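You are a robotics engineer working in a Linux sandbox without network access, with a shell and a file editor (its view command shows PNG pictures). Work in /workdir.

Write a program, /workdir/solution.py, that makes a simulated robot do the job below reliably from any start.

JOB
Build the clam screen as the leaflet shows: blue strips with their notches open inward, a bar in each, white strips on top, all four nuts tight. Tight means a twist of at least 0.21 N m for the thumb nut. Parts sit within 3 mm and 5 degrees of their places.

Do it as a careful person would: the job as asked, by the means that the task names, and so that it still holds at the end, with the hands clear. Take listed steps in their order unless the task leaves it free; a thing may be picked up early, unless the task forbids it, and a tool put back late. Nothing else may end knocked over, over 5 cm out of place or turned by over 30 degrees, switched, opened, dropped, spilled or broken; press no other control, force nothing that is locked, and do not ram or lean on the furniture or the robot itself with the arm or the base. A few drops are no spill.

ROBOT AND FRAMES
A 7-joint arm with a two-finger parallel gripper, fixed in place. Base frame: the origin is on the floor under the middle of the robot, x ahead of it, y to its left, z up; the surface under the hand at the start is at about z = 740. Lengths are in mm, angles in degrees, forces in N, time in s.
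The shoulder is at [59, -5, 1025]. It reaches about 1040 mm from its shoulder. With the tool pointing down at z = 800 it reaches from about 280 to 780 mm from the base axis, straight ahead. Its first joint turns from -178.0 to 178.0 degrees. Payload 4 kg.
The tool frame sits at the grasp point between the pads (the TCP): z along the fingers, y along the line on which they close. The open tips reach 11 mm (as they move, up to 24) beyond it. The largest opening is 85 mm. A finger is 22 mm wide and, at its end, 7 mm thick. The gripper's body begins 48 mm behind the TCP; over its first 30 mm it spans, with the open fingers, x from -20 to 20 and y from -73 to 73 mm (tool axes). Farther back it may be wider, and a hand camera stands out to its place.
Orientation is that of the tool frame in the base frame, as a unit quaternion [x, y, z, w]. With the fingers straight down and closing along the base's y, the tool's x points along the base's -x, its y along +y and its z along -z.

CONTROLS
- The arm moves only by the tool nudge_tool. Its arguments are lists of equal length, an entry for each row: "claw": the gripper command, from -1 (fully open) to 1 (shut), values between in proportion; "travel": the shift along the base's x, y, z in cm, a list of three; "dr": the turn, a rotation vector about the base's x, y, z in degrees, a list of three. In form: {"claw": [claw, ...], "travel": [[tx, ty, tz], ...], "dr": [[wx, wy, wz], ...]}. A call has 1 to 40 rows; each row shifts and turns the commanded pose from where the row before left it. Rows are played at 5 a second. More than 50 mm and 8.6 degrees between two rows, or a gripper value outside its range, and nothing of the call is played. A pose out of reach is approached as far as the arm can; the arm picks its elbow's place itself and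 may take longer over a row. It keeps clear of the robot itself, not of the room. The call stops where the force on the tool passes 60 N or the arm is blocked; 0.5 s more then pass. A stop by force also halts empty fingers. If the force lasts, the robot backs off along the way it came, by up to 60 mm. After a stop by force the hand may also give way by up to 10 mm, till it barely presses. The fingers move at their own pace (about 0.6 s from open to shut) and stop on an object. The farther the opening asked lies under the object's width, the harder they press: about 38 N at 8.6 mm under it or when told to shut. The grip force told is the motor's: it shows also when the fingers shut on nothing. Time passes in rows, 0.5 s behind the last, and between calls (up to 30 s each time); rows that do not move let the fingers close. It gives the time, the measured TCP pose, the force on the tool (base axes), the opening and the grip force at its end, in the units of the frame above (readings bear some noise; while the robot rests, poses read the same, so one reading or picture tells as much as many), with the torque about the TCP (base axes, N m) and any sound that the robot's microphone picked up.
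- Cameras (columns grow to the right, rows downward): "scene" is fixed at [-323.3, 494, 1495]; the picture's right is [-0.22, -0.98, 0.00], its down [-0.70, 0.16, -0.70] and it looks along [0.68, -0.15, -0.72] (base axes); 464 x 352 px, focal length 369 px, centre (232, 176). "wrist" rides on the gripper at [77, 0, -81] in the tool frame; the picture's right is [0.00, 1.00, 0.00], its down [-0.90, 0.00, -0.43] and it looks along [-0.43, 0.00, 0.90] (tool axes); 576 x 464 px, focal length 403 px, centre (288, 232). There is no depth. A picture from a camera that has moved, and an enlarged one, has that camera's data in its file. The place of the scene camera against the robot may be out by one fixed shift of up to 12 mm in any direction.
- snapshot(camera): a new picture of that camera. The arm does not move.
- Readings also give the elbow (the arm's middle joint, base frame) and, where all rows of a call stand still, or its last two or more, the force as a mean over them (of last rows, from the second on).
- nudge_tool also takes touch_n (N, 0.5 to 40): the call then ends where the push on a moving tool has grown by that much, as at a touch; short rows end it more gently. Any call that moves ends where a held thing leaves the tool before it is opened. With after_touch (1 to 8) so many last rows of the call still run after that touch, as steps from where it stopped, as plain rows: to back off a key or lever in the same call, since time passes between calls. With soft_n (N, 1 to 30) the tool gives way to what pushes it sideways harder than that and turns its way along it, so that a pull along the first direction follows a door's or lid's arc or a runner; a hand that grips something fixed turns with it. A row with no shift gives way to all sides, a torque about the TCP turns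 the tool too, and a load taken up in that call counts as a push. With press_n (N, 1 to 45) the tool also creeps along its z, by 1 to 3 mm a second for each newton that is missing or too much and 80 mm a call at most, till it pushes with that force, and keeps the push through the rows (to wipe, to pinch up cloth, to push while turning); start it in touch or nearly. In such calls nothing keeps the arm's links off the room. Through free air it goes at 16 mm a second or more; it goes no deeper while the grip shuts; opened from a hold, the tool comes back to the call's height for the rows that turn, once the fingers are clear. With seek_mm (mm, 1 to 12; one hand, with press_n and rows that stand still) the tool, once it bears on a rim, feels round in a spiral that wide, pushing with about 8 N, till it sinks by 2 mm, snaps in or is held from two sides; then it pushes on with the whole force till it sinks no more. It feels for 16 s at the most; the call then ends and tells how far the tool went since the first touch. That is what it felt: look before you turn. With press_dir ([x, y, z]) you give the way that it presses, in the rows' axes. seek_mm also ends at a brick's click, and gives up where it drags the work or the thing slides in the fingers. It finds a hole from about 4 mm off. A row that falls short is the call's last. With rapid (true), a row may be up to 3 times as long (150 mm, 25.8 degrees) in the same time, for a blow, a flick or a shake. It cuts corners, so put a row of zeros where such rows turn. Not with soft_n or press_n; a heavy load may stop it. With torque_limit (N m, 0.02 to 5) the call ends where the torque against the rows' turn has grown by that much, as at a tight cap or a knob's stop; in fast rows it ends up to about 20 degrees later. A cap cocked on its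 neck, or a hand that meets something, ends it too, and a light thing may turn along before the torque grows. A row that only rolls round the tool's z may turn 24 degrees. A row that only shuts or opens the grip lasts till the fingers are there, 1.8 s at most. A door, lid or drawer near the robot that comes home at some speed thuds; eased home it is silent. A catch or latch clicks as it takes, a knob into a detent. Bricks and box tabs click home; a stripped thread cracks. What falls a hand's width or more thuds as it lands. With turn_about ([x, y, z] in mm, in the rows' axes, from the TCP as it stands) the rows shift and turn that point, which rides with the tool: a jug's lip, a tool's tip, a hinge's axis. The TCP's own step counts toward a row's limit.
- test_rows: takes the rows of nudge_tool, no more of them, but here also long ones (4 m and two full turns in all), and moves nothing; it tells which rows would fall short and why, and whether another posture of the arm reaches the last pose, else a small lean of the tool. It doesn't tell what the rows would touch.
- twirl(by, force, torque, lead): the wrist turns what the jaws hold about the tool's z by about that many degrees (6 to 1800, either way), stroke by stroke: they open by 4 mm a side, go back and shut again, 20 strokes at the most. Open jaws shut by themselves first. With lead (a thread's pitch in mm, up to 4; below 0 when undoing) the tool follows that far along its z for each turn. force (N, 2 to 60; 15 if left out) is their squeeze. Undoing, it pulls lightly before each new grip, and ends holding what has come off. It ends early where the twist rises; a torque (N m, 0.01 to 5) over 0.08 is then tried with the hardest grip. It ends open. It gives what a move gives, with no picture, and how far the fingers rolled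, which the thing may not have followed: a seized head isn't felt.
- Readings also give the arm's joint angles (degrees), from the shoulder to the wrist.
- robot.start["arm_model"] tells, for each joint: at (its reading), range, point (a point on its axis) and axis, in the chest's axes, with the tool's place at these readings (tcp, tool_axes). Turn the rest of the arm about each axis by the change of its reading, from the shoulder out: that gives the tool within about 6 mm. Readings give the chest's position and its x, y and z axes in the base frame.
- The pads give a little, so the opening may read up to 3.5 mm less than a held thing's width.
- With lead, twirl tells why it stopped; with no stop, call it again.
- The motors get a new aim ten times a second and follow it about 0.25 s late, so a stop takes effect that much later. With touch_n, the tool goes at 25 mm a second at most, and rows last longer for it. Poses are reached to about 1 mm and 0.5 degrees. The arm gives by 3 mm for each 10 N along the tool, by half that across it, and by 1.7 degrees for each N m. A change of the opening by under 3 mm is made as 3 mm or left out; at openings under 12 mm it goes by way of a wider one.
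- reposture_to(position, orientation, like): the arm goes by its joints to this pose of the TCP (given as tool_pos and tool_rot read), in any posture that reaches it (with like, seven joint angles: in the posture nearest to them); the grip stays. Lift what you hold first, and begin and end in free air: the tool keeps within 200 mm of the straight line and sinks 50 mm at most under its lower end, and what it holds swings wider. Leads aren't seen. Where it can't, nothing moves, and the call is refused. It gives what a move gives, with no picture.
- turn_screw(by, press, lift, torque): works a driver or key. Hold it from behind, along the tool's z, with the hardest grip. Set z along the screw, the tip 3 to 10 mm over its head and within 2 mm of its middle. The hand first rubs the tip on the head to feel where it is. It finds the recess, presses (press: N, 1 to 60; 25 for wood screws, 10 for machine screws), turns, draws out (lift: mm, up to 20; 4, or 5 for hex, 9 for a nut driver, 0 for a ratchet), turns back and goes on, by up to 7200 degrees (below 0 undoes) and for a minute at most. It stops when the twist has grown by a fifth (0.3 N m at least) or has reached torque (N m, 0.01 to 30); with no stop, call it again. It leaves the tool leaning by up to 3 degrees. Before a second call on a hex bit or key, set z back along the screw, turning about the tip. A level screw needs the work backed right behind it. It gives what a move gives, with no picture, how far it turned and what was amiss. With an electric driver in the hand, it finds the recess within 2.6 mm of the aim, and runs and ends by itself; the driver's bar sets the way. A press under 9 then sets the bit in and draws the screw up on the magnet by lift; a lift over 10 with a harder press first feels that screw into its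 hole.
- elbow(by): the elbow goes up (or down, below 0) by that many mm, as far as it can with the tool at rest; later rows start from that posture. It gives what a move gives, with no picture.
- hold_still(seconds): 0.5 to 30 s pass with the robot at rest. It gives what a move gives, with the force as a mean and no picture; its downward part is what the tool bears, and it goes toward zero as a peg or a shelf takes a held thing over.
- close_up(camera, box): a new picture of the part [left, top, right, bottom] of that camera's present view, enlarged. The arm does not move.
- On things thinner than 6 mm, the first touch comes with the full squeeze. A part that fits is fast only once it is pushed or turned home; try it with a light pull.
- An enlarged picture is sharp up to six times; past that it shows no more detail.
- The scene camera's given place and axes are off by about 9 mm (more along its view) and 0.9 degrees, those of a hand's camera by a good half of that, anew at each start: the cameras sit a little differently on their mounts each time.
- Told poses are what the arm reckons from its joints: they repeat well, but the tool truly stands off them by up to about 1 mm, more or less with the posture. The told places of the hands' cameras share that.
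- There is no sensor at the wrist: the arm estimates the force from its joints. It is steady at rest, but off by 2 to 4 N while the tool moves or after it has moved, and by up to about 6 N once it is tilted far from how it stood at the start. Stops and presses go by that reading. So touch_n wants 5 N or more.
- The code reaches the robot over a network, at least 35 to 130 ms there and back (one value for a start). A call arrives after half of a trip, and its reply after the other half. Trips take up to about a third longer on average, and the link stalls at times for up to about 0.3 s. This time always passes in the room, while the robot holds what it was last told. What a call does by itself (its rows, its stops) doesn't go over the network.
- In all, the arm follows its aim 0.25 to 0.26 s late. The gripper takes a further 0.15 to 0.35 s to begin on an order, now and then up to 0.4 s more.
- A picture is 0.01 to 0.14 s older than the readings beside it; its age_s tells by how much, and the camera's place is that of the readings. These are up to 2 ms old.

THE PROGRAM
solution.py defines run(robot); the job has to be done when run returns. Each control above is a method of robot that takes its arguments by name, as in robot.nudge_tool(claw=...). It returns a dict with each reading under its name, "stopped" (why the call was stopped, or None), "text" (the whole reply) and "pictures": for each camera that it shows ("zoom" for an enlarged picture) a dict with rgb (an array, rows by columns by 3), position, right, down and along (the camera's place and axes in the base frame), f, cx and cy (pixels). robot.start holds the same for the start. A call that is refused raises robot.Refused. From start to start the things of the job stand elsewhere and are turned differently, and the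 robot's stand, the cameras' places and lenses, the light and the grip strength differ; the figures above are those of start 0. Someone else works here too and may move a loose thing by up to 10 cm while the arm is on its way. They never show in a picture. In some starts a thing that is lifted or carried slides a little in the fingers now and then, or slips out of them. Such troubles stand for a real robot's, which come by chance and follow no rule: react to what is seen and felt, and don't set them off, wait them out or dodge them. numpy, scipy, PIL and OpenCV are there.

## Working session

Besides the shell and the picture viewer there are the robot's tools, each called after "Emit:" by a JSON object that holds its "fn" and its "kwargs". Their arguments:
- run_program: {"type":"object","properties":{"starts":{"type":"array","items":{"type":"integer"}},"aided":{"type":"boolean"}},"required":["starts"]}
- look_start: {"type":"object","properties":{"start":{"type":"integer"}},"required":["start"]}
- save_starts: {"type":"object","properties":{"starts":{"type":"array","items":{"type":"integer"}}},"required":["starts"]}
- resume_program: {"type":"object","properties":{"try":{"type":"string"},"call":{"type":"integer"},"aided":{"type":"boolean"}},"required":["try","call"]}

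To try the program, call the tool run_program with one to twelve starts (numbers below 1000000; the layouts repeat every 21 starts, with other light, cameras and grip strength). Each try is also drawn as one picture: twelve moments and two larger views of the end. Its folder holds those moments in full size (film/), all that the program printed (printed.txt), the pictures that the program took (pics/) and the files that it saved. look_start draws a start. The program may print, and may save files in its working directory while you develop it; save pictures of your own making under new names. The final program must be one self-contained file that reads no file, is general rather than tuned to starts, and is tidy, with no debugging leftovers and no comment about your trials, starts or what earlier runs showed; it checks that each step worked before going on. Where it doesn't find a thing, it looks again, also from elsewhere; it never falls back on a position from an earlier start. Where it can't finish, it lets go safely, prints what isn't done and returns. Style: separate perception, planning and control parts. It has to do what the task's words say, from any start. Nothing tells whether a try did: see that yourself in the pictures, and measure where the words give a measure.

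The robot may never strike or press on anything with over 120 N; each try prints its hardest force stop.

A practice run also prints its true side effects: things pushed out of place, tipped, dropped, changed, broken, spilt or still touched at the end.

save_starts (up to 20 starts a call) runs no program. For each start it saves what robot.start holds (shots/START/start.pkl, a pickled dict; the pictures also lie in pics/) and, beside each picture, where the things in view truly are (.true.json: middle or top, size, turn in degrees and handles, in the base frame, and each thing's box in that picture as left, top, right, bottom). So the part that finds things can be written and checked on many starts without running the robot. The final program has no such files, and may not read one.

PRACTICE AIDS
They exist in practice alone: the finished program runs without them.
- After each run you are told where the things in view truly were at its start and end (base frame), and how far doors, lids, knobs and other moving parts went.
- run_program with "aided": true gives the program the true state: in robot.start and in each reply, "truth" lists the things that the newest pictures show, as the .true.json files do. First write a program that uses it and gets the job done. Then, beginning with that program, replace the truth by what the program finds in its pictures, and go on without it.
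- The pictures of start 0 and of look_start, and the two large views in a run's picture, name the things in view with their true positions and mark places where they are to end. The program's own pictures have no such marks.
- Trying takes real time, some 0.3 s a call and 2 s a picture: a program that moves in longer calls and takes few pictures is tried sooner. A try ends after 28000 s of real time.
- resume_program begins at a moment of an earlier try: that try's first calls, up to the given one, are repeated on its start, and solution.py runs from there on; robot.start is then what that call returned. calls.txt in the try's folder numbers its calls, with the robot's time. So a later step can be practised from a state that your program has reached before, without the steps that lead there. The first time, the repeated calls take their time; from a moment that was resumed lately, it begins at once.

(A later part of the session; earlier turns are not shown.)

```bash
cd /workdir && sed -n 186,220p src/30_plan.py; cat src/20_gauge.py
```

```text
            yield [out, np.r_[out[:3], back[3:]], back]
            yield [out, np.r_[back[:3], out[3:]], back]
            yield [np.r_[out[:3], back[3:]]]

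    def _through(self, stances):
        poses = [self.reach.pose(stances[0])]
        for a, b in zip(stances, stances[1:]):
            azimuth, radius, height, twist, pitch, roll = b - a
            length = np.linalg.norm((np.radians(azimuth) * max(a[1], b[1]), radius, height))
            count = int(np.ceil(max(length / 42, np.hypot(azimuth + twist, np.hypot(pitch, roll)) / 7.5) - 1e-3))
            poses += [self.reach.pose(a + (b - a) * k / count) for k in range(1, count + 1)]
        return poses

    # viewpoints

    def viewpoint(self, points, distance, heading, slants=(), held=None):
        """A pose that shows these points, or else their middle part, with little turning from heading.

        It looks down from above, or aslant along one of the level directions in slants.
        """
        middle = (points.min(0) + points.max(0)) / 2
        for share in (1.0, 0.85, 0.7, 0.5):
            options = self._viewpoints(middle, share * (points - middle), distance, heading, slants)
            for cost, tool in sorted(options, key=lambda option: option[0]):
                if cost < np.inf and self.clearance([tool], FULL_OPENING, held) > 20:
                    return tool
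        raise Trouble("there is no place to look from")

    def _viewpoints(self, middle, offsets, distance, heading, slants):
        asides = (0, -0.4, 0.4) if slants else (0,)
        for turn, pitch, aside in itertools.product(range(-180, 180, 20), range(-25, 46, 10), asides):
            hand = hand_pose((0, 0, 0), heading + turn, pitch)
            camera = hand @ self.eye.mount
            ray = camera.R @ (aside, -0.19, 1) / np.linalg.norm((aside, 0.19, 1))
            slant = min((4 * abs(ray @ way - 0.42) for way in slants), default=np.hypot(*ray[:2]))
def straight_edge(start, end, outward, count):
    """Model points of an edge, as rows of (place, outward normal, direction)."""
    along = np.subtract(end, start) / np.linalg.norm(np.subtract(end, start))
    return np.array([(point, outward, along) for point in np.linspace(start, end, count)], float)


def hole_edge(middle, radius):
    spokes = unit(np.arange(0.0, 360.0, 15.0))
    return np.stack([middle + radius * spokes, -spokes, np.cross(UP, spokes)], 1)


FRAME_EDGES = np.concatenate(
    [straight_edge((-156, side * y, RAIL_TOP - 0.7), (156, side * y, RAIL_TOP - 0.7), (0, side * out, 0), 79)
     for side in (-1, 1) for y, out in ((RAIL_INNER, -1), (FRAME_HALF[1], 1))]
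    + [straight_edge((side * x, -reach, PLATE_TOP - 0.5), (side * x, reach, PLATE_TOP - 0.5), (side * out, 0, 0), 40)
       for side in (-1, 1) for x, out, reach in ((PLATE_INNER, -1, 60), (FRAME_HALF[0], 1, 96))])


class Trace:
    """Where model edges really lie in a view: the steepest drop of a tone outward of each point."""

    def __init__(self, view, tone, pose, edges, reach, least=0.1):
        spots = view.project(pose(edges[:, 0]))
        along = view.project(pose(edges[:, 0] + edges[:, 2])) - spots
        across = np.c_[-along[:, 1], along[:, 0]] / (np.linalg.norm(along, axis=1)[:, None] + 1e-9)
        outward = view.project(pose(edges[:, 0] + edges[:, 1])) - spots
        across *= np.sign((outward * across).sum(1))[:, None]
        steps = np.arange(-reach - 1.25, reach + 1.3, 0.25)
        profile, seen = view.read(tone, spots[:, None] + across[:, None] * steps[:, None])
        drop = (profile[:, :-8] - profile[:, 8:]) * (seen[:, :-8] & seen[:, 8:])
        rows, peak = np.arange(len(edges)), drop[:, 1:-1].argmax(1) + 1
        before, at, after = (drop[rows, peak + k] for k in (-1, 0, 1))
        offset = steps[4:-4][peak] + 0.125 * (before - after) / np.minimum(before - 2 * at + after, -1e-6)
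        self.in_sight = seen[:, np.abs(steps) <= 2].all(1)
        self.found = self.in_sight & (at > least) & (at >= before) & (at >= after)
        self.view, self.points, self.across = view, edges[self.found, 0], across[self.found]
        self.pixels = (spots + across * offset[:, None])[self.found]

    def misses(self, pose, camera=None):
        return ((self.view.project(pose(self.points), camera) - self.pixels) * self.across).sum(1)

    def agreeing(self, pose, tolerance=1.2):
        """For each model point, whether an edge was found where this pose has it."""
        agree = self.found.copy()
        agree[self.found] = np.abs(self.misses(pose)) < tolerance
        return agree


def robust_fit(misses, spread, start, scale):
    """The parameters that best explain pixel misses; spread is how far each is expected to stray."""
    spread, x = np.array(spread, float), np.array(start, float)
    for _ in range(3):
        miss = misses(x)
        slopes = np.array([(misses(x + step) - miss) / 1e-3 for step in np.diag(spread * 1e-3)]).T
        change = np.zeros(len(x))
        for _ in range(4):
            weighted = slopes.T / (scale ** 2 + (miss + slopes @ change) ** 2)
            change = -np.linalg.solve(weighted @ slopes + np.eye(len(x)), weighted @ miss + x / spread)
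        x += change * spread
    return x


def fit_edges(view, tone, guess, edges, spread, reaches, least=0.1):
    """The pose near guess at which the edges fit the view, and the last trace."""
    x = np.zeros(6)
    for reach in reaches:
        trace = Trace(view, tone, guess @ Pose.step(x), edges, reach, least)
        x = robust_fit(lambda six: trace.misses(guess @ Pose.step(six)), spread, x, max(0.5, reach / 4))
    return guess @ Pose.step(x), trace


class Gauge:
    """Measures things whose place is roughly known, to a fraction of a millimetre."""

    FIXED = 1e-3

    def __init__(self, view):
        self.view = view

    def frame(self, guess, covers, doubt=1.5):
        """The frame's pose from the edges that the covering parts leave in sight."""
        view = self.view.without(covers)
        reach = doubt * 3 * view.focal / (view.camera.p[2] - TABLE - RAIL_TOP)
        spread = (doubt, doubt, self.FIXED, self.FIXED, self.FIXED, doubt / 5)
        pose, trace = fit_edges(view, view.tones["steel"], guess, FRAME_EDGES, spread, (reach + 2, reach / 2 + 2, 2))
        agreeing, ends = trace.agreeing(pose), trace.in_sight & (FRAME_EDGES[:, 1, 0] != 0)
        if agreeing.sum() < max(10, 0.45 * trace.in_sight.sum()) or agreeing[ends].sum() < 0.4 * ends.sum() - 5:
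            raise Trouble("the frame is not where it was")
        return Pose.level(*pose.p[:2], TABLE, pose.heading)

    def part(self, part, held):
        """The pose of a part that lies level, or that is held and may have slid or tipped."""
        measure = {"blue": self._strip, "white": self._strip, "bar": self._bar, "nut": self._nut}[part.kind]
        return measure(part, held)

    def _plan_view(self, image, pose, xs, ys, z):
        return self.view.read(image, self.view.project(pose(plan_grid(xs, ys, z))))

    def _hole(self, tone, pose, middle, radius, reach):
        """The pose shifted so that middle lies on the darkest round hole nearby, and its contrast."""
        cell, rim = 0.25, radius + 2.5
        xs, ys = (np.arange(-r - rim, r + rim + 0.01, cell) for r in reach)
        values, seen = self._plan_view(tone, pose, middle[0] + xs, middle[1] + ys, middle[2])
        if not seen.any():
            return pose, 0.0
        around = np.arange(-rim, rim + 0.01, cell)
        distance = np.hypot(around[:, None], around) - radius
        inside, outside = (distance > -1.6) & (distance < 0), (distance > 0) & (distance < 1.6)
        kernel = (outside / outside.sum() - inside / inside.sum()).astype(np.float32)
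        whole = cv2.filter2D(seen.astype(np.float32), -1, np.abs(kernel) / 2, borderType=cv2.BORDER_CONSTANT)
        contrast = cv2.filter2D(values, -1, kernel) * (whole > 0.97)
        i, j = np.unravel_index(contrast.argmax(), contrast.shape)
        return pose @ Pose((xs[i], ys[j], 0)), float(contrast[i, j])

    def _strip(self, part, held):
        length, width, height = SIZE[part.kind]
        tone, hole = self.view.tones[part.kind], np.array([STUD_X, 0, height])
        face, seen = self._plan_view(tone, part.pose, np.arange(100.0, 156), np.arange(-8.0, 9), height)
        top = np.percentile(face[seen], 75) if seen.any() else 0
        if top < 0.3:
            raise Trouble(f"no {part.kind} strip where it should be")
        pose, contrast = self._hole(ramp(tone / top, 0.55, 0.95).astype(np.float32), part.pose, hole, STRIP_HOLE, (25, 6))
        if contrast < 0.3:
            raise Trouble(f"the {part.kind} strip's hole is not in sight")
        edges = np.concatenate([hole_edge(hole, STRIP_HOLE), self._strip_side(part, -1), self._strip_side(part, 1)])
        spread = (3, 3, 6, 0.3, 4, 2) if held else (3, 3, 0.5, self.FIXED, self.FIXED, 3)
        pose, trace = fit_edges(self.view, tone / top, pose, edges[edges[:, 0, 0] > 0], spread, (10, 5, 2, 2))
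        if trace.agreeing(pose).sum() < max(30, 0.45 * trace.in_sight.sum()):
            raise Trouble(f"the {part.kind} strip's edges don't fit")
        return pose

    @staticmethod
    def _strip_side(part, side):
        """The level stretches of a strip's upper edge on one side."""
        length, width, height = SIZE[part.kind]
        end, y = length / 2 - 2, side * width / 2
        runs = [(-end, end, height)]
        if part.kind == "blue":
            runs = [(-end, -TEETH_END - 3, height), (TEETH_END + 3, end, height)]
            runs += ([(4 - TEETH_END, TEETH_END - 4, TOOTH_TOP)] if side == part.wall
                     else [(x + 9, x + 22, TOOTH_TOP) for x in NOTCHES[:-1]])
        return np.concatenate([straight_edge((x0, y, z), (x1, y, z), (0, side, 0), int((x1 - x0) / 2)) for x0, x1, z in runs])

    def _bar_sides(self, pose, start):
        """The outline of a bar's bright middle as the camera sees it."""
        length, _, height = SIZE["bar"]
        _, y, z = pose.inverse(self.view.camera.p) - height / 2 * UP
        return np.concatenate([
            straight_edge((start, *(4.2 * out + (0, height / 2))), (length / 2 - 4, *(4.2 * out + (0, height / 2))), (0, *out), 40)
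            for out in np.array([(z, -y), (-z, y)]) / np.hypot(y, z)])

    def strip_lift(self, part):
        """How far the higher end of a strip stands off this pose, in a slanted view; None if it isn't there."""
        far_side = -np.sign(part.pose.inverse(self.view.camera.p)[1])
        spread = (self.FIXED, 0.4, 8, self.FIXED, 4, 0.1)
        pose, trace = fit_edges(self.view, self.view.tones[part.kind], part.pose, self._strip_side(part, far_side),
                                spread, (16, 7, 4, 2))
        if trace.agreeing(pose, 1.5).sum() < max(20, 0.5 * trace.in_sight.sum()):
            return None
        ends = lattice((-STUD_X, STUD_X), 0, 0)
        return float(np.abs(pose(ends) - part.pose(ends))[:, 2].max())

    def wall_beyond(self, bar):
        """How much blue wall shows beyond the worse end of a bar, from above; None if the bar isn't there.

        A bar that rests on a wall instead of in the notch hides it.
        """
        half, cell, tones = SIZE["bar"][0] / 2, 0.25, self.view.tones
        body, _ = self._plan_view(tones["grey"], bar.pose, np.arange(6 - half, half - 6), np.arange(-3, 3.1, 0.5), 5.0)
        if body.mean() < 0.5:
            return None
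        widths, top = [], TOOTH_TOP + SEAT["blue"] - SEAT["bar"]
        for end in (-1, 1):
            blue, _ = self._plan_view(tones["blue"] / tones["light"], bar.pose, end * (half + np.arange(-5, 9, cell)),
                                      np.arange(-10, 10.1, 0.5), top)
            teeth = np.median(blue[:20, [0, 1, -2, -1]])
            widths.append((blue[:, 8:-8] > 0.5 * max(teeth, 0.3)).sum(0).min() * cell)
        return float(min(widths))

    def _bar(self, part, held):
        grey, (length, _, height) = self.view.tones["grey"], SIZE["bar"]
        shoulder, cell = length / 2 - 1, 0.5
        xs, ys = np.arange(shoulder - 50, shoulder + 30, cell), np.arange(-15, 15.1, cell)
        values, seen = self._plan_view(grey, part.pose, xs, ys, height - 2)
        across = np.convolve(values[:60].mean(0), np.r_[-np.ones(8), np.ones(17), -np.ones(8)], "valid")
        middle = across.argmax() + 16
        beyond = np.convolve((values[:, middle - 4:middle + 5].mean(1) < 0.5) & seen[:, middle], np.ones(4), "valid") == 4
        if not beyond.any() or beyond.argmax() < 30:
            raise Trouble("no bar end where it should be")
        pose = part.pose @ Pose((xs[beyond.argmax()] - length / 2, ys[middle], 0))
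        sides = [self._bar_sides(pose, -30)]
        ends = [straight_edge((shoulder, side * 2.8, 8.8), (shoulder, side * 3.4, 8.8), (1, 0, 0), 4) for side in (-1, 1)]
        spread = (3, 3, self.FIXED, self.FIXED, self.FIXED, 1 if held else 3)
        pose, trace = fit_edges(self.view, grey, pose, np.concatenate(ends + sides), spread, (7, 4, 3))
        agree = trace.agreeing(pose, 2.5)
        if agree[:8].sum() < 3 or agree.sum() < 0.4 * trace.in_sight.sum():
            raise Trouble("the bar's edges don't fit")
        return pose

    def _nut(self, part, held):
        light, hole = np.minimum(self.view.tones["light"], 0.8), np.array([0, 0, SIZE["nut"][2]])
        face, seen = self._plan_view(light, part.pose, np.arange(-9.0, 10), np.arange(-9.0, 10), hole[2])
        tone = np.minimum(light / np.median(face), 1.15).astype(np.float32)
        pose, contrast = self._hole(tone, part.pose, hole, NUT_HOLE, (8, 3 if held else 8))
        if contrast < 0.12:
            raise Trouble("no nut where it should be")
        spread = (2, 2) + (self.FIXED,) * 4
        return fit_edges(self.view, tone, pose, hole_edge(hole, NUT_HOLE), spread, (3, 2), 0.05)[0]

    def notching(self, pose, y, z):
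        """How clearly the notches show along a line of a blue strip: over 1 if they do, nan if it is out of sight."""
        xs = np.arange(4 - TEETH_END, TEETH_END - 4, 1.0)
        light, seen = self._plan_view(self.view.tones["light"], pose, xs, y + np.array([-0.5, 0, 0.5]), z)
        xs, light = xs[seen.all(1)], light.mean(1)[seen.all(1)]
        if len(xs) < 90:
            return np.nan
        waves = np.exp(2j * np.pi * np.outer((1, 2, 3), xs) / (NOTCHES[1] - NOTCHES[0]))
        return float(np.linalg.norm(waves @ (light / light.mean() - 1)) / len(xs) / 0.02)

    def wall_side(self, pose):
        """The side of a blue strip, +1 or -1 in its own y, on which the notches are closed; 0 if it is overturned."""
        right, left = (self.notching(pose, side * 8.5, TOOTH_TOP) for side in (-1, 1))
        if np.isnan(left + right):
            raise Trouble("too little of the blue strip is in sight")
        return int(right > max(1, 1.5 * left)) - int(left > max(1, 1.5 * right))


ON_TABLE = 0.03  # weight of the guess that a fallen part lies on the table, against that of one line of sight


def triangulate(sightings):
    """A part's place in space from (view, level part) pairs, the first from above and the others from its sides."""
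    view, first = sightings[0]
    local, length, half = first.pose.inverse, SIZE[first.kind][0], SIZE[first.kind][2] / 2
    eyes = local([view.camera.p for view, _ in sightings])
    normals = np.array([np.cross(*(local(part.axis) - eye)) for eye, (_, part) in zip(eyes, sightings)])
    normals = np.vstack([normals / np.linalg.norm(normals, axis=1)[:, None], ON_TABLE * UP])
    anchors = np.vstack([eyes, local((0, 0, TABLE + half))])
    near, far = (np.r_[x, np.linalg.lstsq(normals[:, 1:], (normals * (anchors - (x, 0, 0))).sum(1), rcond=None)[0]]
                 for x in (-length / 2, length / 2))
    middle, along = (near + far) / 2, (far - near) / np.linalg.norm(far - near)
    rises = np.array([near[2], far[2]]) - half
    middle[0] = ((eyes[0, 0] - (near[0], far[0])) * rises).mean() / (eyes[0, 2] - half)
    turn = euler("ZY", bearing(along), -np.degrees(np.arcsin(along[2])))
    return first.at(first.pose @ Pose(middle, turn) @ Pose(-half * UP))


def notches_leftward(sightings, strip):
    """A blue strip, described so that the side on which the views show more of its notches is its +y."""
    half, votes = SIZE["blue"][2] / 2, []
    for view, _ in sightings[1:]:
        side = np.sign(strip.pose.inverse(view.camera.p)[1])
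        votes.append(side * (Gauge(view).notching(strip.pose, side * half, half) - 1))
    return strip.turned(0 if np.nansum(votes) >= 0 else 180)


def disc_cover(eye, points, radius, low, high):
    """How far an upright disc hides each of these points from the eye, or lies behind it."""
    rays = points - eye
    enter, leave = (eye[:2] + rays[:, :2] * (z - eye[2]) / rays[:, 2:] for z in (low, high))
    way = leave - enter
    share = np.clip(-(enter * way).sum(1) / (way * way).sum(1), 0, 1)
    return ramp(np.linalg.norm(enter + share[:, None] * way, axis=1), radius + 0.6, radius - 0.6)


def meeting_point(sightings):
    """Where the lines of sight to a part's middle come closest to each other."""
    eyes = np.array([view.camera.p for view, _ in sightings])
    rays = np.array([part.axis.mean(0) for _, part in sightings]) - eyes
    across = [np.eye(3) - np.outer(ray, ray) / (ray @ ray) for ray in rays] + [ON_TABLE ** 2 * np.outer(UP, UP)]
    return np.linalg.solve(sum(across), sum(block @ anchor for block, anchor in zip(across, [*eyes, TABLE * UP])))


def nut_lie(sightings):
    """A nut's true pose: of the ways it can rest, the one whose dark wheel and brass hub fit the views best."""
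    half = SIZE["nut"][2] / 2
    start = np.maximum(meeting_point(sightings), (-np.inf, -np.inf, TABLE + half))
    steps = np.arange(-24.0, 24.1, 1.2)
    points = start + lattice(steps, steps, 0)
    samples = []
    for view, _ in sightings:
        colours, seen = Chart(view).colours(points)
        light = view.read(view.tones["light"], view.project(points[seen]))[0]
        green, dark, brass = (colours[seen, CLASSES.index(name)] for name in ("green", "dark", "brass"))
        dark = np.maximum(ramp(dark, 0.5, 0.95), ramp(light, 0.42, 0.32) * (1 - brass))
        weight = np.maximum(green + dark + brass, 0.25).clip(max=1)  # other colours may lie in front of the nut
        samples.append((view.camera.p, points[seen], dark, brass, weight))

    def misfit(middle, turn):
        local, total = (Pose(middle, turn) @ Pose(-half * UP)).inverse, 0.0
        for camera, places, dark, brass, weight in samples:
            eye = local(camera)
            hub, wheel = (disc_cover(eye, local(places), *disc) for disc in (HUB, WHEEL))
            hub, wheel = (hub * (1 - wheel), wheel) if eye[2] > HUB[2] else (hub, wheel * (1 - hub))
            total += weight @ ((wheel - dark) ** 2 + 6 * (hub - brass) ** 2)
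        return total

    tipped = np.degrees(np.arctan2(HUB[2], WHEEL[0] - HUB[0]))
    turns = [np.eye(3), euler("y", 180)] + [euler("ZY", heading, tilt)
                                            for heading in range(0, 360, 15) for tilt in (tipped, 90)]
    bounds = start[:, None] + [(-12, 12), (-12, 12), (max(-20, TABLE + half - 2 - start[2]), 15)]
    search = {"method": "Nelder-Mead", "bounds": bounds,
              "options": {"initial_simplex": start + 3 * np.eye(4, 3), "xatol": 0.3, "fatol": 2.0}}
    fit, turn = min(((minimize(misfit, start, (turn,), **search), turn) for turn in turns),
                    key=lambda item: item[0].fun)
    return Part("nut", Pose(fit.x, turn) @ Pose(-half * UP))


def locate(sightings):
    """The fallen part that these sightings show; None if there are none, or if they put it below the table."""
    if not sightings:
        return None
    if sightings[0][1].kind == "nut":
        return nut_lie(sightings)
    part = triangulate(sightings)
    if part.axis[:, 2].min() < TABLE - 8:
        return None
    return notches_leftward(sightings, part) if part.kind == "blue" else part


class Eye:
    """The wrist camera; learns how it really sits on the hand."""

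    def __init__(self, robot, arm):
        self.robot, self.arm = robot, arm
        self.offset = np.zeros(3)
        self.table_colour = np.array([115, 175, 125], np.float32)
        self.nominal = self.mount = arm.pose.inverse @ told_pose(robot.start["pictures"]["wrist"])

    def look(self):
        picture = self.robot.snapshot(camera="wrist")["pictures"]["wrist"]
        return View(picture, self, self.arm.pose, self.arm.width)

    def tie_to_arm(self, views):
        """Splits the gap between told camera places and arm readings into mount and fixed offset."""
        rows = np.vstack([np.c_[v.reading.R, np.eye(3)] for v in views] + [np.eye(6)[3:] * [[0.1], [0.1], [1.0]]])
        gaps = np.concatenate([v.told.p - v.reading.p for v in views] + [np.zeros(3)])
        place, self.offset = np.linalg.lstsq(rows, gaps, rcond=None)[0].reshape(2, 3)
        turn = Rotation.from_matrix([v.reading.R.T @ v.told.R for v in views]).mean().as_matrix()
        self.nominal, self.mount = Pose(place, turn), Pose(place, turn) @ self.nominal.inverse @ self.mount

    def calibrate(self, views, frame, reaches):
        """Fits the camera's mount and the bare frame's pose to these views; returns the latter."""
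        x = np.r_[(self.nominal.inverse @ self.mount).p,
                  Rotation.from_matrix(self.nominal.R.T @ self.mount.R).as_rotvec(degrees=True), 0, 0, 0]

        def unpack(values):
            return self.nominal @ Pose.step(values[:6]), frame @ Pose.level(*values[6:8], 0, values[8])

        def misses(values):
            mount, pose = unpack(values)
            return np.concatenate([trace.misses(pose, tool @ mount) for trace, tool in zip(traces, tools)])

        tools, pose = [view.tool for view in views], frame
        for reach in reaches:
            pixels = [max(2.0, reach * view.focal / (view.camera.p[2] - TABLE)) for view in views]
            traces = [Trace(view, view.tones["steel"], pose, FRAME_EDGES[::2], r) for view, r in zip(views, pixels)]
            x = robust_fit(misses, (8, 8, 8, 0.5, 0.5, 0.5, 20, 20, 5), x, max(0.5, max(pixels) / 4))
            self.mount, pose = unpack(x)
        if any(trace.agreeing(pose).sum() < 0.5 * trace.in_sight.sum() for trace in traces):
            raise Trouble("the frame looks different from view to view")
        return pose


CELL = 10
SURROUNDINGS = plan_grid(np.arange(-500, 1400, CELL), np.arange(-1000, 1400, CELL), TABLE)


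class Scene:
    """What is known of the things on the table; fitted parts are kept in the frame's axes."""

    def __init__(self):
        self.frame = self.leaflet = self.table = self.bare = None
        self.loose, self.fitted = [], []

    @property
    def covers(self):
        return [part.within(self.frame) for part in self.fitted]

    def of_kind(self, kind):
        return [part for part in self.loose if part.kind == kind]

    def forget(self, part):
        self.loose = [other for other in self.loose if other is not part]

    def inset(self, points):
        """How far inside the table's edge these points lie."""
        return -(np.asarray(points)[..., :2] @ self.table[:, :2].T + self.table[:, 2]).max(-1)

    def note_fixtures(self, views):
        """Finds the frame, the leaflet and the table's edge; returns whether all were seen."""
        found = [[item for view in views for item in Chart(view).find(kind)] for kind in ("frame", "leaflet")]
        if all(found):
            self.frame, self.leaflet = (max(items, key=lambda item: item[0])[1] for items in found)
            self._note_table(views)
        return all(found)

    def _note_table(self, views):
        """Takes the largest green area for the bare table, and its hull for the table's edge."""
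        green = np.zeros(SURROUNDINGS.shape[:2], np.uint8)
        for view in views:
            classes, seen = Chart(view).colours(SURROUNDINGS)
            green |= cv2.erode((seen & (classes[..., 0] > 0.9)).astype(np.uint8), np.ones((2, 2), np.uint8))
        _, labels = cv2.connectedComponents(green)
        self.bare = labels == np.bincount(labels.ravel())[1:].argmax() + 1
        self.table = ConvexHull(SURROUNDINGS[self.bare, :2]).equations

    def note_covered_table(self):
        """Counts the table under the frame, the strips and the nuts as bare, since these may be gone later."""
        for box in [frame_area(self.frame)] + [part.box for part in self.loose if part.kind != "bar"]:
            self.bare |= box.distances(SURROUNDINGS) < 25

    def parts_in(self, view, kind):
        """The parts of this kind that are seen to lie flat on the table or in the rack."""
        chart = Chart(view.without(self.covers), self.inset)
        parts = [Part(kind, pose, 0, score) for score, pose in chart.find(kind)]
        for part in parts:
            if kind == "bar" and chart.share("grey", part.pose(lattice((-RACK_RAIL, RACK_RAIL), (-11, 11), 10))) > 0.6:
                part.pose = part.pose.moved(RACK_LIFT * UP)
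        return [part for part in parts if self._plausible(part) and not self._is_rail(part)]

    def note_parts(self, view):
        """Renews the loose parts from a view; returns those that it shows whole."""
        view, whole = view.without(self.covers), []
        self.loose = [part for part in self.loose if not view.shows(part.outline(4))]
        for part in (part for kind in SIZE for part in self.parts_in(view, kind)):
            twins = [other for other in self.of_kind(part.kind) if same_place(part.kind, other.pose, part.pose)]
            shown = view.shows(part.outline(4))
            if shown or all(part.score > twin.score for twin in twins):
                self.loose = [other for other in self.loose if other not in twins] + [part]
                whole += [part] * shown
        return whole

    def stranger_in(self, view, kind, near=None, within=None):
        """A part of this kind that is none of the known ones, as it would lie if level; None if there is none."""
        known = [part for part in self.loose + self.covers if part.kind == kind]
        chart = Chart(view.without(known + bare_steel(self.frame) * (kind == "bar")), self.inset, FALLEN)
        parts = [Part(kind, pose, 0, score) for lift in (0, 18, 36) for score, pose in chart.find(kind, near, within, lift)]
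        parts = [part for part in parts if self._plausible(part) and not self._is_rack(part)]
        return max(parts, key=lambda part: part.score, default=None)

    def lying_flat(self, views, part):
        """The loose part that this one is, if it is seen to lie flat on the table; the first view is from above."""
        slack = {"white": 9, "nut": 7}.get(part.kind, 4)
        for other in (other for view in views for other in self.parts_in(view, part.kind)):
            if span(other.pose.p, part.pose.p) < 12 and part.pose.tilt < 4 and (part.axis - other.axis)[:, 2].mean() < slack:
                other.wall = Gauge(views[0]).wall_side(other.pose) if other.kind == "blue" else 0
                return other
        return None

    def _is_rail(self, part):
        """Whether a find is one of the frame's rails, which shine like a white strip in bright light."""
        x, y, _ = np.abs(self.frame.inverse(part.pose.p))
        return part.kind == "white" and x < 60 and abs(y - STUD_Y) < 20

    def _is_rack(self, part):
        """Whether a find is one of the rails that the loose bars lie on."""
        ends = [bar.pose.inverse(part.axis)[:, 0] for bar in self.of_kind("bar") if bar.pose.p[2] > TABLE + 1]
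        return part.kind == "bar" and any(np.abs(xs - side * RACK_RAIL).max() < 20 for xs in ends for side in (-1, 1))

    def _plausible(self, part):
        """Whether a find lies on the table and not behind the leaflet; at the very edge it has to be a clear one."""
        x, y, _ = self.leaflet.inverse(part.pose.p)
        insets = self.inset((part.pose.p + part.axis) / 2)
        on_table = insets.mean() > 0 if part.score > 0.86 else insets.mean() > 15 and insets.min() > 0
        return on_table and (x < 0 or abs(y) > LEAFLET_HALF + 0.2 * x)
```

```bash
cd /workdir && cat mk.sh dev/sum.sh dev/tr.sh dev/show.sh && ./mk.sh && rm -rf /tmp/src_043 && cp -r src /tmp/src_043 && python -c "import solution" && ls
```

```text
#!/bin/bash
# mk.sh [final | extra files...]
cd /workdir
if [ "$1" = final ]; then cat src/*.py > solution.py; else cat src/*.py dev/tail.py "$@" > solution.py; fi
python3 -m py_compile solution.py && wc -l solution.py
#!/bin/bash
# sum.sh prefix : short digest of runs
for r in /workdir/runs/$1*; do echo "== $(basename $r)"; sed -e 's/  */ /g' $r/log.txt | awk '
/= underside/{ if($6!=u){u=$6}; next}
/c[0-9]* u /{printf "u%s ",$4; next}
/press_n/{printf "J(%.0f) ",u; next}
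/ nudge 39 \[/{printf "O(%.0f) ",u; next}
/= strip_lift/{printf "L%s ",$6; next}
/= wall_beyond/{printf "W%s ",$6; next}
/ twirl /{match($0,/rolled.: [-0-9.]*/); printf "t%d%s ",substr($0,RSTART+9,RLENGTH-9),($0~/torque asked/?"!":""); next}
/= touch_top/{printf "top%s ",$6; next}
/> clear_or_draw/{printf "DRAW "; next}
/> set_down/{printf "SETDOWN "; next}
/> survey/{printf "S "; next}
/TROUBLE|Error|Traceback/{print "\n  " substr($0,1,150)}
END{print ""}'; done
#!/bin/bash
# tr.sh run [before] [after] [max] : log lines around troubles
grep -m ${4:-3} -B${2:-8} -A${3:-2} '!! TROUBLE' /workdir/runs/$1*/log.txt | sed -e 's/  */ /g' -e 's/ 0\. 0\. *\]/]/g' -e "s/{'touch_n': \([0-9.]*\)}/T\1/" -e 's/stopped in row \([0-9]*\): the force on the tool changed.*/TOUCH\1/' | cut -c1-${W:-190}
#!/bin/bash
# show.sh run t0 t1 [drop-regex]
awk -v a=$2 -v b=$3 '$1>a && $1<b' /workdir/runs/$1*/log.txt | sed -e 's/  */ /g' -e 's/ -\?0\. -\?0\. *\]/]/g' -e "s/{'touch_n': \([0-9.]*\)}/T\1/" -e 's/stopped in row \([0-9]*\): the force on the tool changed.*/TOUCH\1/' -e "${Q:-s/ q \[[^]]*\]//}" -e 's/ c[0-9]* / /' | grep -v "spot_frame\|find_frame\|> fit\|recover\|stranger_in\|> let_go\|> look_for\|> find \|> pick\|sight_lost\|= gauge_held\|= grasp\|${4:-zzzz}" | cut -c1-${W:-150}
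2268 solution.py
__pycache__
dev
log.txt
mk.sh
pics
runs
shots
solution.py
src
start0
```

Emit:
{"fn": "run_program", "kwargs": {"starts": [5003,136,11,3035,4233,4217,4212,3015]}}

```text
start 5003: the program ran to its end; ended at 1479 s after 470 calls; force stops 0; side effects: none; picture: runs/043_start5003/film.png
truly, at the start (base frame, mm): screen frame middle [421.0, 483.0, 769.0], turned -36.0 degrees; steel bar middle [37.0, 735.0, 750.0], turned -16.0 degrees; steel bar middle [65.0, 724.0, 750.0], turned -16.0 degrees; steel bar middle [94.0, 717.0, 750.0], turned -16.0 degrees; steel bar middle [124.0, 712.0, 750.0], turned -16.0 degrees; steel bar middle [153.0, 704.0, 750.0], turned -16.0 degrees; steel bar middle [181.0, 693.0, 750.0], turned -16.0 degrees; steel bar middle [209.0, 682.0, 750.0], turned -16.0 degrees; steel bar middle [239.0, 676.0, 750.0], turned -16.0 degrees; notched strip middle [527.0, 264.0, 748.0], turned 46.0 degrees; clamp strip middle [594.0, 177.0, 745.0], turned 44.0 degrees; notched strip middle [541.0, 204.0, 748.0], turned 43.0 degrees; clamp strip middle [660.0, 57.0, 745.0], turned -116.0 degrees; thumb nut middle [351.0, 260.0, 748.0], turned 152.0 degrees; thumb nut middle [251.0, 303.0, 748.0], turned 0.0 degrees; thumb nut middle [340.0, 334.0, 748.0], turned -124.0 degrees
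truly, at the end (base frame, mm): screen frame middle [421.0, 485.0, 769.0], turned -35.0 degrees; steel bar middle [333.0, 547.0, 770.0], turned -35.0 degrees; steel bar middle [358.0, 529.0, 770.0], turned -35.0 degrees; steel bar middle [383.0, 511.0, 770.0], turned -35.0 degrees; steel bar middle [408.0, 494.0, 770.0], turned -35.0 degrees; steel bar middle [433.0, 475.0, 770.0], turned -35.0 degrees; steel bar middle [459.0, 458.0, 770.0], turned -35.0 degrees; steel bar middle [484.0, 440.0, 770.0], turned -35.0 degrees; steel bar middle [510.0, 423.0, 770.0], turned -35.0 degrees; notched strip middle [470.0, 555.0, 768.0], turned -35.0 degrees; clamp strip middle [371.0, 415.0, 780.0], turned -35.0 degrees; notched strip middle [372.0, 415.0, 768.0], turned 145.0 degrees; clamp strip middle [469.0, 555.0, 780.0], turned -35.0 degrees; thumb nut middle [489.0, 333.0, 794.0], turned -55.0 degrees; thumb nut middle [255.0, 497.0, 794.0], turned -149.0 degrees; thumb nut middle [586.0, 472.0, 794.0], turned -81.0 degrees
troubles: 0

start 136: the program ran to its end; ended at 1411 s after 442 calls; force stops 0; side effects: none; picture: runs/043_start136/film.png
truly, at the start (base frame, mm): screen frame middle [389.0, 370.0, 769.0], turned -47.0 degrees; steel bar middle [83.0, 682.0, 750.0], turned -23.0 degrees; steel bar middle [109.0, 668.0, 750.0], turned -23.0 degrees; steel bar middle [137.0, 657.0, 750.0], turned -23.0 degrees; steel bar middle [166.0, 648.0, 750.0], turned -23.0 degrees; steel bar middle [194.0, 637.0, 750.0], turned -23.0 degrees; steel bar middle [220.0, 622.0, 750.0], turned -23.0 degrees; steel bar middle [247.0, 608.0, 750.0], turned -23.0 degrees; steel bar middle [275.0, 597.0, 750.0], turned -23.0 degrees; notched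 strip middle [499.0, 195.0, 748.0], turned 47.0 degrees; clamp strip middle [572.0, 97.0, 745.0], turned 38.0 degrees; notched strip middle [509.0, 133.0, 748.0], turned 47.0 degrees; clamp strip middle [725.0, 31.0, 745.0], turned 57.0 degrees; thumb nut middle [212.0, 329.0, 748.0], turned -146.0 degrees; thumb nut middle [151.0, 440.0, 748.0], turned 177.0 degrees; thumb nut middle [349.0, 206.0, 748.0], turned 77.0 degrees
truly, at the end (base frame, mm): screen frame middle [388.0, 371.0, 769.0], turned -46.0 degrees; steel bar middle [313.0, 449.0, 770.0], turned -46.0 degrees; steel bar middle [335.0, 427.0, 770.0], turned -46.0 degrees; steel bar middle [463.0, 292.0, 770.0], turned -46.0 degrees; steel bar middle [442.0, 315.0, 770.0], turned -46.0 degrees; steel bar middle [420.0, 337.0, 770.0], turned -46.0 degrees; steel bar middle [399.0, 359.0, 770.0], turned -46.0 degrees; steel bar middle [356.0, 404.0, 770.0], turned -46.0 degrees; steel bar middle [377.0, 382.0, 770.0], turned -46.0 degrees; notched strip middle [327.0, 311.0, 768.0], turned 134.0 degrees; clamp strip middle [327.0, 312.0, 780.0], turned 134.0 degrees; notched strip middle [450.0, 430.0, 768.0], turned -46.0 degrees; clamp strip middle [449.0, 430.0, 780.0], turned -46.0 degrees; thumb nut middle [228.0, 415.0, 794.0], turned 142.0 degrees; thumb nut middle [426.0, 209.0, 794.0], turned 75.0 degrees; thumb nut middle [350.0, 533.0, 794.0], turned -96.0 degrees
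troubles: 0

start 11: the program ran to its end; ended at 1446 s after 440 calls; force stops 0; side effects: none; picture: runs/043_start11/film.png
truly, at the start (base frame, mm): screen frame middle [412.0, 419.0, 769.0], turned -41.0 degrees; steel bar middle [124.0, 764.0, 750.0], turned -42.0 degrees; steel bar middle [144.0, 742.0, 750.0], turned -42.0 degrees; steel bar middle [167.0, 722.0, 750.0], turned -42.0 degrees; steel bar middle [192.0, 705.0, 750.0], turned -42.0 degrees; steel bar middle [214.0, 685.0, 750.0], turned -42.0 degrees; steel bar middle [234.0, 663.0, 750.0], turned -42.0 degrees; steel bar middle [255.0, 641.0, 750.0], turned -42.0 degrees; steel bar middle [278.0, 622.0, 750.0], turned -42.0 degrees; notched strip middle [574.0, 271.0, 748.0], turned 45.0 degrees; clamp strip middle [662.0, 152.0, 745.0], turned 46.0 degrees; notched strip middle [572.0, 183.0, 748.0], turned 50.0 degrees; clamp strip middle [733.0, 85.0, 745.0], turned 45.0 degrees; thumb nut middle [117.0, 564.0, 748.0], turned 89.0 degrees; thumb nut middle [234.0, 378.0, 748.0], turned 150.0 degrees; thumb nut middle [366.0, 227.0, 748.0], turned -167.0 degrees
truly, at the end (base frame, mm): screen frame middle [411.0, 418.0, 769.0], turned -42.0 degrees; steel bar middle [330.0, 491.0, 770.0], turned 137.0 degrees; steel bar middle [354.0, 470.0, 770.0], turned 137.0 degrees; steel bar middle [376.0, 449.0, 770.0], turned 138.0 degrees; steel bar middle [399.0, 428.0, 770.0], turned -43.0 degrees; steel bar middle [422.0, 407.0, 770.0], turned -42.0 degrees; steel bar middle [445.0, 387.0, 770.0], turned -43.0 degrees; steel bar middle [468.0, 365.0, 770.0], turned -43.0 degrees; steel bar middle [490.0, 344.0, 770.0], turned -43.0 degrees; notched strip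 middle [353.0, 355.0, 768.0], turned 138.0 degrees; clamp strip middle [354.0, 355.0, 780.0], turned 138.0 degrees; notched strip middle [469.0, 481.0, 768.0], turned -42.0 degrees; clamp strip middle [467.0, 480.0, 780.0], turned -42.0 degrees; thumb nut middle [248.0, 451.0, 794.0], turned 62.0 degrees; thumb nut middle [574.0, 385.0, 794.0], turned 124.0 degrees; thumb nut middle [460.0, 259.0, 794.0], turned -173.0 degrees
troubles: 1

start 3035: the program ran to its end; ended at 1389 s after 429 calls; force stops 0; side effects: none; picture: runs/043_start3035/film.png
truly, at the start (base frame, mm): screen frame middle [412.0, 419.0, 769.0], turned -41.0 degrees; steel bar middle [124.0, 764.0, 750.0], turned -42.0 degrees; steel bar middle [144.0, 742.0, 750.0], turned -42.0 degrees; steel bar middle [167.0, 722.0, 750.0], turned -42.0 degrees; steel bar middle [192.0, 705.0, 750.0], turned -42.0 degrees; steel bar middle [214.0, 685.0, 750.0], turned -42.0 degrees; steel bar middle [234.0, 663.0, 750.0], turned -42.0 degrees; steel bar middle [255.0, 641.0, 750.0], turned -42.0 degrees; steel bar middle [278.0, 622.0, 750.0], turned -42.0 degrees; notched strip middle [574.0, 271.0, 748.0], turned 45.0 degrees; clamp strip middle [662.0, 152.0, 745.0], turned 46.0 degrees; notched strip middle [572.0, 183.0, 748.0], turned 50.0 degrees; clamp strip middle [733.0, 85.0, 745.0], turned 45.0 degrees; thumb nut middle [117.0, 564.0, 748.0], turned 89.0 degrees; thumb nut middle [234.0, 378.0, 748.0], turned 150.0 degrees; thumb nut middle [366.0, 227.0, 748.0], turned -167.0 degrees
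truly, at the end (base frame, mm): screen frame middle [412.0, 419.0, 769.0], turned -41.0 degrees; steel bar middle [330.0, 491.0, 770.0], turned 139.0 degrees; steel bar middle [354.0, 471.0, 770.0], turned 139.0 degrees; steel bar middle [378.0, 451.0, 770.0], turned 139.0 degrees; steel bar middle [401.0, 429.0, 770.0], turned -41.0 degrees; steel bar middle [447.0, 390.0, 770.0], turned -41.0 degrees; steel bar middle [424.0, 409.0, 770.0], turned -41.0 degrees; steel bar middle [470.0, 369.0, 770.0], turned -41.0 degrees; steel bar middle [494.0, 348.0, 770.0], turned -41.0 degrees; notched strip middle [355.0, 355.0, 768.0], turned 139.0 degrees; clamp strip middle [355.0, 355.0, 780.0], turned 139.0 degrees; notched strip middle [468.0, 484.0, 768.0], turned -41.0 degrees; clamp strip middle [468.0, 483.0, 780.0], turned -41.0 degrees; thumb nut middle [248.0, 450.0, 794.0], turned 49.0 degrees; thumb nut middle [463.0, 261.0, 794.0], turned 147.0 degrees; thumb nut middle [360.0, 578.0, 794.0], turned 17.0 degrees
troubles: 0

start 4233: the program ran to its end; ended at 1459 s after 452 calls; force stops 0; side effects: none; picture: runs/043_start4233/film.png
truly, at the start (base frame, mm): screen frame middle [426.0, 282.0, 769.0], turned -40.0 degrees; steel bar middle [147.0, 625.0, 750.0], turned -77.0 degrees; steel bar middle [151.0, 595.0, 750.0], turned -77.0 degrees; steel bar middle [159.0, 566.0, 750.0], turned -77.0 degrees; steel bar middle [170.0, 538.0, 750.0], turned -77.0 degrees; steel bar middle [177.0, 509.0, 750.0], turned -77.0 degrees; steel bar middle [181.0, 479.0, 750.0], turned -77.0 degrees; steel bar middle [186.0, 449.0, 750.0], turned -77.0 degrees; steel bar middle [194.0, 420.0, 750.0], turned -77.0 degrees; notched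 strip middle [657.0, 170.0, 748.0], turned 46.0 degrees; clamp strip middle [685.0, 73.0, 745.0], turned -126.0 degrees; notched strip middle [778.0, -79.0, 748.0], turned 51.0 degrees; clamp strip middle [713.0, 8.0, 745.0], turned 46.0 degrees; thumb nut middle [515.0, 39.0, 748.0], turned 166.0 degrees; thumb nut middle [263.0, 202.0, 748.0], turned 149.0 degrees; thumb nut middle [354.0, 83.0, 748.0], turned -32.0 degrees
truly, at the end (base frame, mm): screen frame middle [426.0, 282.0, 769.0], turned -40.0 degrees; steel bar middle [366.0, 330.0, 770.0], turned -40.0 degrees; steel bar middle [342.0, 351.0, 770.0], turned -40.0 degrees; steel bar middle [390.0, 311.0, 770.0], turned -40.0 degrees; steel bar middle [414.0, 291.0, 770.0], turned -40.0 degrees; steel bar middle [509.0, 213.0, 770.0], turned -40.0 degrees; steel bar middle [461.0, 251.0, 770.0], turned -40.0 degrees; steel bar middle [437.0, 271.0, 770.0], turned -40.0 degrees; steel bar middle [486.0, 233.0, 770.0], turned -40.0 degrees; notched strip middle [371.0, 216.0, 768.0], turned 140.0 degrees; clamp strip middle [372.0, 216.0, 780.0], turned 140.0 degrees; notched strip middle [481.0, 347.0, 768.0], turned -40.0 degrees; clamp strip middle [481.0, 347.0, 780.0], turned 140.0 degrees; thumb nut middle [590.0, 256.0, 794.0], turned -60.0 degrees; thumb nut middle [262.0, 308.0, 794.0], turned -162.0 degrees; thumb nut middle [370.0, 439.0, 794.0], turned 135.0 degrees
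troubles: 0

start 4217: the program ran to its end; ended at 1430 s after 452 calls; force stops 0; side effects: none; picture: runs/043_start4217/film.png
truly, at the start (base frame, mm): screen frame middle [540.0, 457.0, 769.0], turned -33.0 degrees; steel bar middle [193.0, 728.0, 750.0], turned -33.0 degrees; steel bar middle [216.0, 709.0, 750.0], turned -33.0 degrees; steel bar middle [242.0, 693.0, 750.0], turned -33.0 degrees; steel bar middle [269.0, 680.0, 750.0], turned -33.0 degrees; steel bar middle [294.0, 664.0, 750.0], turned -33.0 degrees; steel bar middle [318.0, 645.0, 750.0], turned -33.0 degrees; steel bar middle [342.0, 626.0, 750.0], turned -33.0 degrees; steel bar middle [368.0, 611.0, 750.0], turned -33.0 degrees; notched strip middle [640.0, 249.0, 748.0], turned 47.0 degrees; clamp strip middle [745.0, 181.0, 745.0], turned 45.0 degrees; notched strip middle [696.0, 217.0, 748.0], turned 51.0 degrees; clamp strip middle [805.0, 58.0, 745.0], turned -163.0 degrees; thumb nut middle [249.0, 511.0, 748.0], turned 52.0 degrees; thumb nut middle [333.0, 372.0, 748.0], turned 10.0 degrees; thumb nut middle [188.0, 533.0, 748.0], turned 21.0 degrees
truly, at the end (base frame, mm): screen frame middle [497.0, 410.0, 769.0], turned -48.0 degrees; steel bar middle [425.0, 490.0, 770.0], turned -48.0 degrees; steel bar middle [445.0, 466.0, 770.0], turned -48.0 degrees; steel bar middle [465.0, 443.0, 770.0], turned -48.0 degrees; steel bar middle [529.0, 375.0, 770.0], turned -48.0 degrees; steel bar middle [487.0, 421.0, 770.0], turned -48.0 degrees; steel bar middle [549.0, 352.0, 770.0], turned -48.0 degrees; steel bar middle [508.0, 397.0, 770.0], turned -48.0 degrees; steel bar middle [570.0, 329.0, 770.0], turned -48.0 degrees; notched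 strip middle [434.0, 352.0, 768.0], turned 132.0 degrees; clamp strip middle [434.0, 353.0, 780.0], turned -48.0 degrees; notched strip middle [561.0, 467.0, 768.0], turned -48.0 degrees; clamp strip middle [560.0, 466.0, 780.0], turned -48.0 degrees; thumb nut middle [338.0, 459.0, 794.0], turned 45.0 degrees; thumb nut middle [530.0, 247.0, 794.0], turned -30.0 degrees; thumb nut middle [656.0, 361.0, 794.0], turned -47.0 degrees
troubles: 0

start 4212: the program ran to its end; ended at 1409 s after 434 calls; force stops 0; side effects: none; picture: runs/043_start4212/film.png
truly, at the start (base frame, mm): screen frame middle [426.0, 282.0, 769.0], turned -40.0 degrees; steel bar middle [147.0, 625.0, 750.0], turned -77.0 degrees; steel bar middle [151.0, 595.0, 750.0], turned -77.0 degrees; steel bar middle [159.0, 566.0, 750.0], turned -77.0 degrees; steel bar middle [169.0, 538.0, 750.0], turned -77.0 degrees; steel bar middle [177.0, 509.0, 750.0], turned -77.0 degrees; steel bar middle [181.0, 479.0, 750.0], turned -77.0 degrees; steel bar middle [186.0, 449.0, 750.0], turned -77.0 degrees; steel bar middle [194.0, 421.0, 750.0], turned -77.0 degrees; notched strip middle [657.0, 171.0, 748.0], turned 46.0 degrees; clamp strip middle [684.0, 73.0, 745.0], turned -126.0 degrees; notched strip middle [778.0, -79.0, 748.0], turned 51.0 degrees; clamp strip middle [713.0, 9.0, 745.0], turned 46.0 degrees; thumb nut middle [183.0, 274.0, 748.0], turned 11.0 degrees; thumb nut middle [515.0, 39.0, 748.0], turned 166.0 degrees; thumb nut middle [263.0, 202.0, 748.0], turned 149.0 degrees
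truly, at the end (base frame, mm): screen frame middle [425.0, 283.0, 769.0], turned -40.0 degrees; steel bar middle [507.0, 213.0, 770.0], turned -40.0 degrees; steel bar middle [341.0, 352.0, 770.0], turned -40.0 degrees; steel bar middle [365.0, 332.0, 770.0], turned -40.0 degrees; steel bar middle [388.0, 313.0, 770.0], turned -40.0 degrees; steel bar middle [436.0, 273.0, 770.0], turned -40.0 degrees; steel bar middle [413.0, 293.0, 770.0], turned -40.0 degrees; steel bar middle [460.0, 253.0, 770.0], turned -40.0 degrees; steel bar middle [484.0, 233.0, 770.0], turned -40.0 degrees; notched strip middle [480.0, 349.0, 768.0], turned -40.0 degrees; clamp strip middle [370.0, 218.0, 780.0], turned 140.0 degrees; notched strip middle [370.0, 218.0, 768.0], turned 140.0 degrees; clamp strip middle [480.0, 348.0, 780.0], turned 140.0 degrees; thumb nut middle [589.0, 256.0, 794.0], turned -55.0 degrees; thumb nut middle [261.0, 309.0, 794.0], turned -163.0 degrees; thumb nut middle [370.0, 440.0, 794.0], turned 145.0 degrees
troubles: 1

start 3015: the program ran to its end; ended at 1462 s after 451 calls; force stops 0; side effects: none; picture: runs/043_start3015/film.png
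truly, at the start (base frame, mm): screen frame middle [426.0, 282.0, 769.0], turned -40.0 degrees; steel bar middle [147.0, 625.0, 750.0], turned -77.0 degrees; steel bar middle [151.0, 595.0, 750.0], turned -77.0 degrees; steel bar middle [159.0, 566.0, 750.0], turned -77.0 degrees; steel bar middle [169.0, 538.0, 750.0], turned -77.0 degrees; steel bar middle [177.0, 509.0, 750.0], turned -77.0 degrees; steel bar middle [181.0, 479.0, 750.0], turned -77.0 degrees; steel bar middle [186.0, 449.0, 750.0], turned -77.0 degrees; steel bar middle [194.0, 421.0, 750.0], turned -77.0 degrees; notched strip middle [657.0, 171.0, 748.0], turned 46.0 degrees; clamp strip middle [684.0, 73.0, 745.0], turned -126.0 degrees; notched strip middle [778.0, -79.0, 748.0], turned 51.0 degrees; clamp strip middle [713.0, 9.0, 745.0], turned 46.0 degrees; thumb nut middle [183.0, 274.0, 748.0], turned 11.0 degrees; thumb nut middle [515.0, 39.0, 748.0], turned 166.0 degrees; thumb nut middle [263.0, 202.0, 748.0], turned 149.0 degrees
truly, at the end (base frame, mm): screen frame middle [425.0, 283.0, 769.0], turned -40.0 degrees; steel bar middle [342.0, 352.0, 770.0], turned -40.0 degrees; steel bar middle [413.0, 292.0, 770.0], turned -40.0 degrees; steel bar middle [365.0, 332.0, 770.0], turned -40.0 degrees; steel bar middle [437.0, 273.0, 770.0], turned -40.0 degrees; steel bar middle [485.0, 234.0, 770.0], turned -40.0 degrees; steel bar middle [389.0, 312.0, 770.0], turned -40.0 degrees; steel bar middle [510.0, 214.0, 770.0], turned -40.0 degrees; steel bar middle [461.0, 253.0, 770.0], turned -40.0 degrees; notched strip middle [371.0, 217.0, 768.0], turned 140.0 degrees; clamp strip middle [371.0, 218.0, 780.0], turned 140.0 degrees; notched strip middle [480.0, 349.0, 768.0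], turned -40.0 degrees; clamp strip middle [480.0, 349.0, 780.0], turned 140.0 degrees; thumb nut middle [590.0, 258.0, 794.0], turned -54.0 degrees; thumb nut middle [261.0, 309.0, 794.0], turned -159.0 degrees; thumb nut middle [369.0, 440.0, 794.0], turned 152.0 degrees
troubles: 0
```

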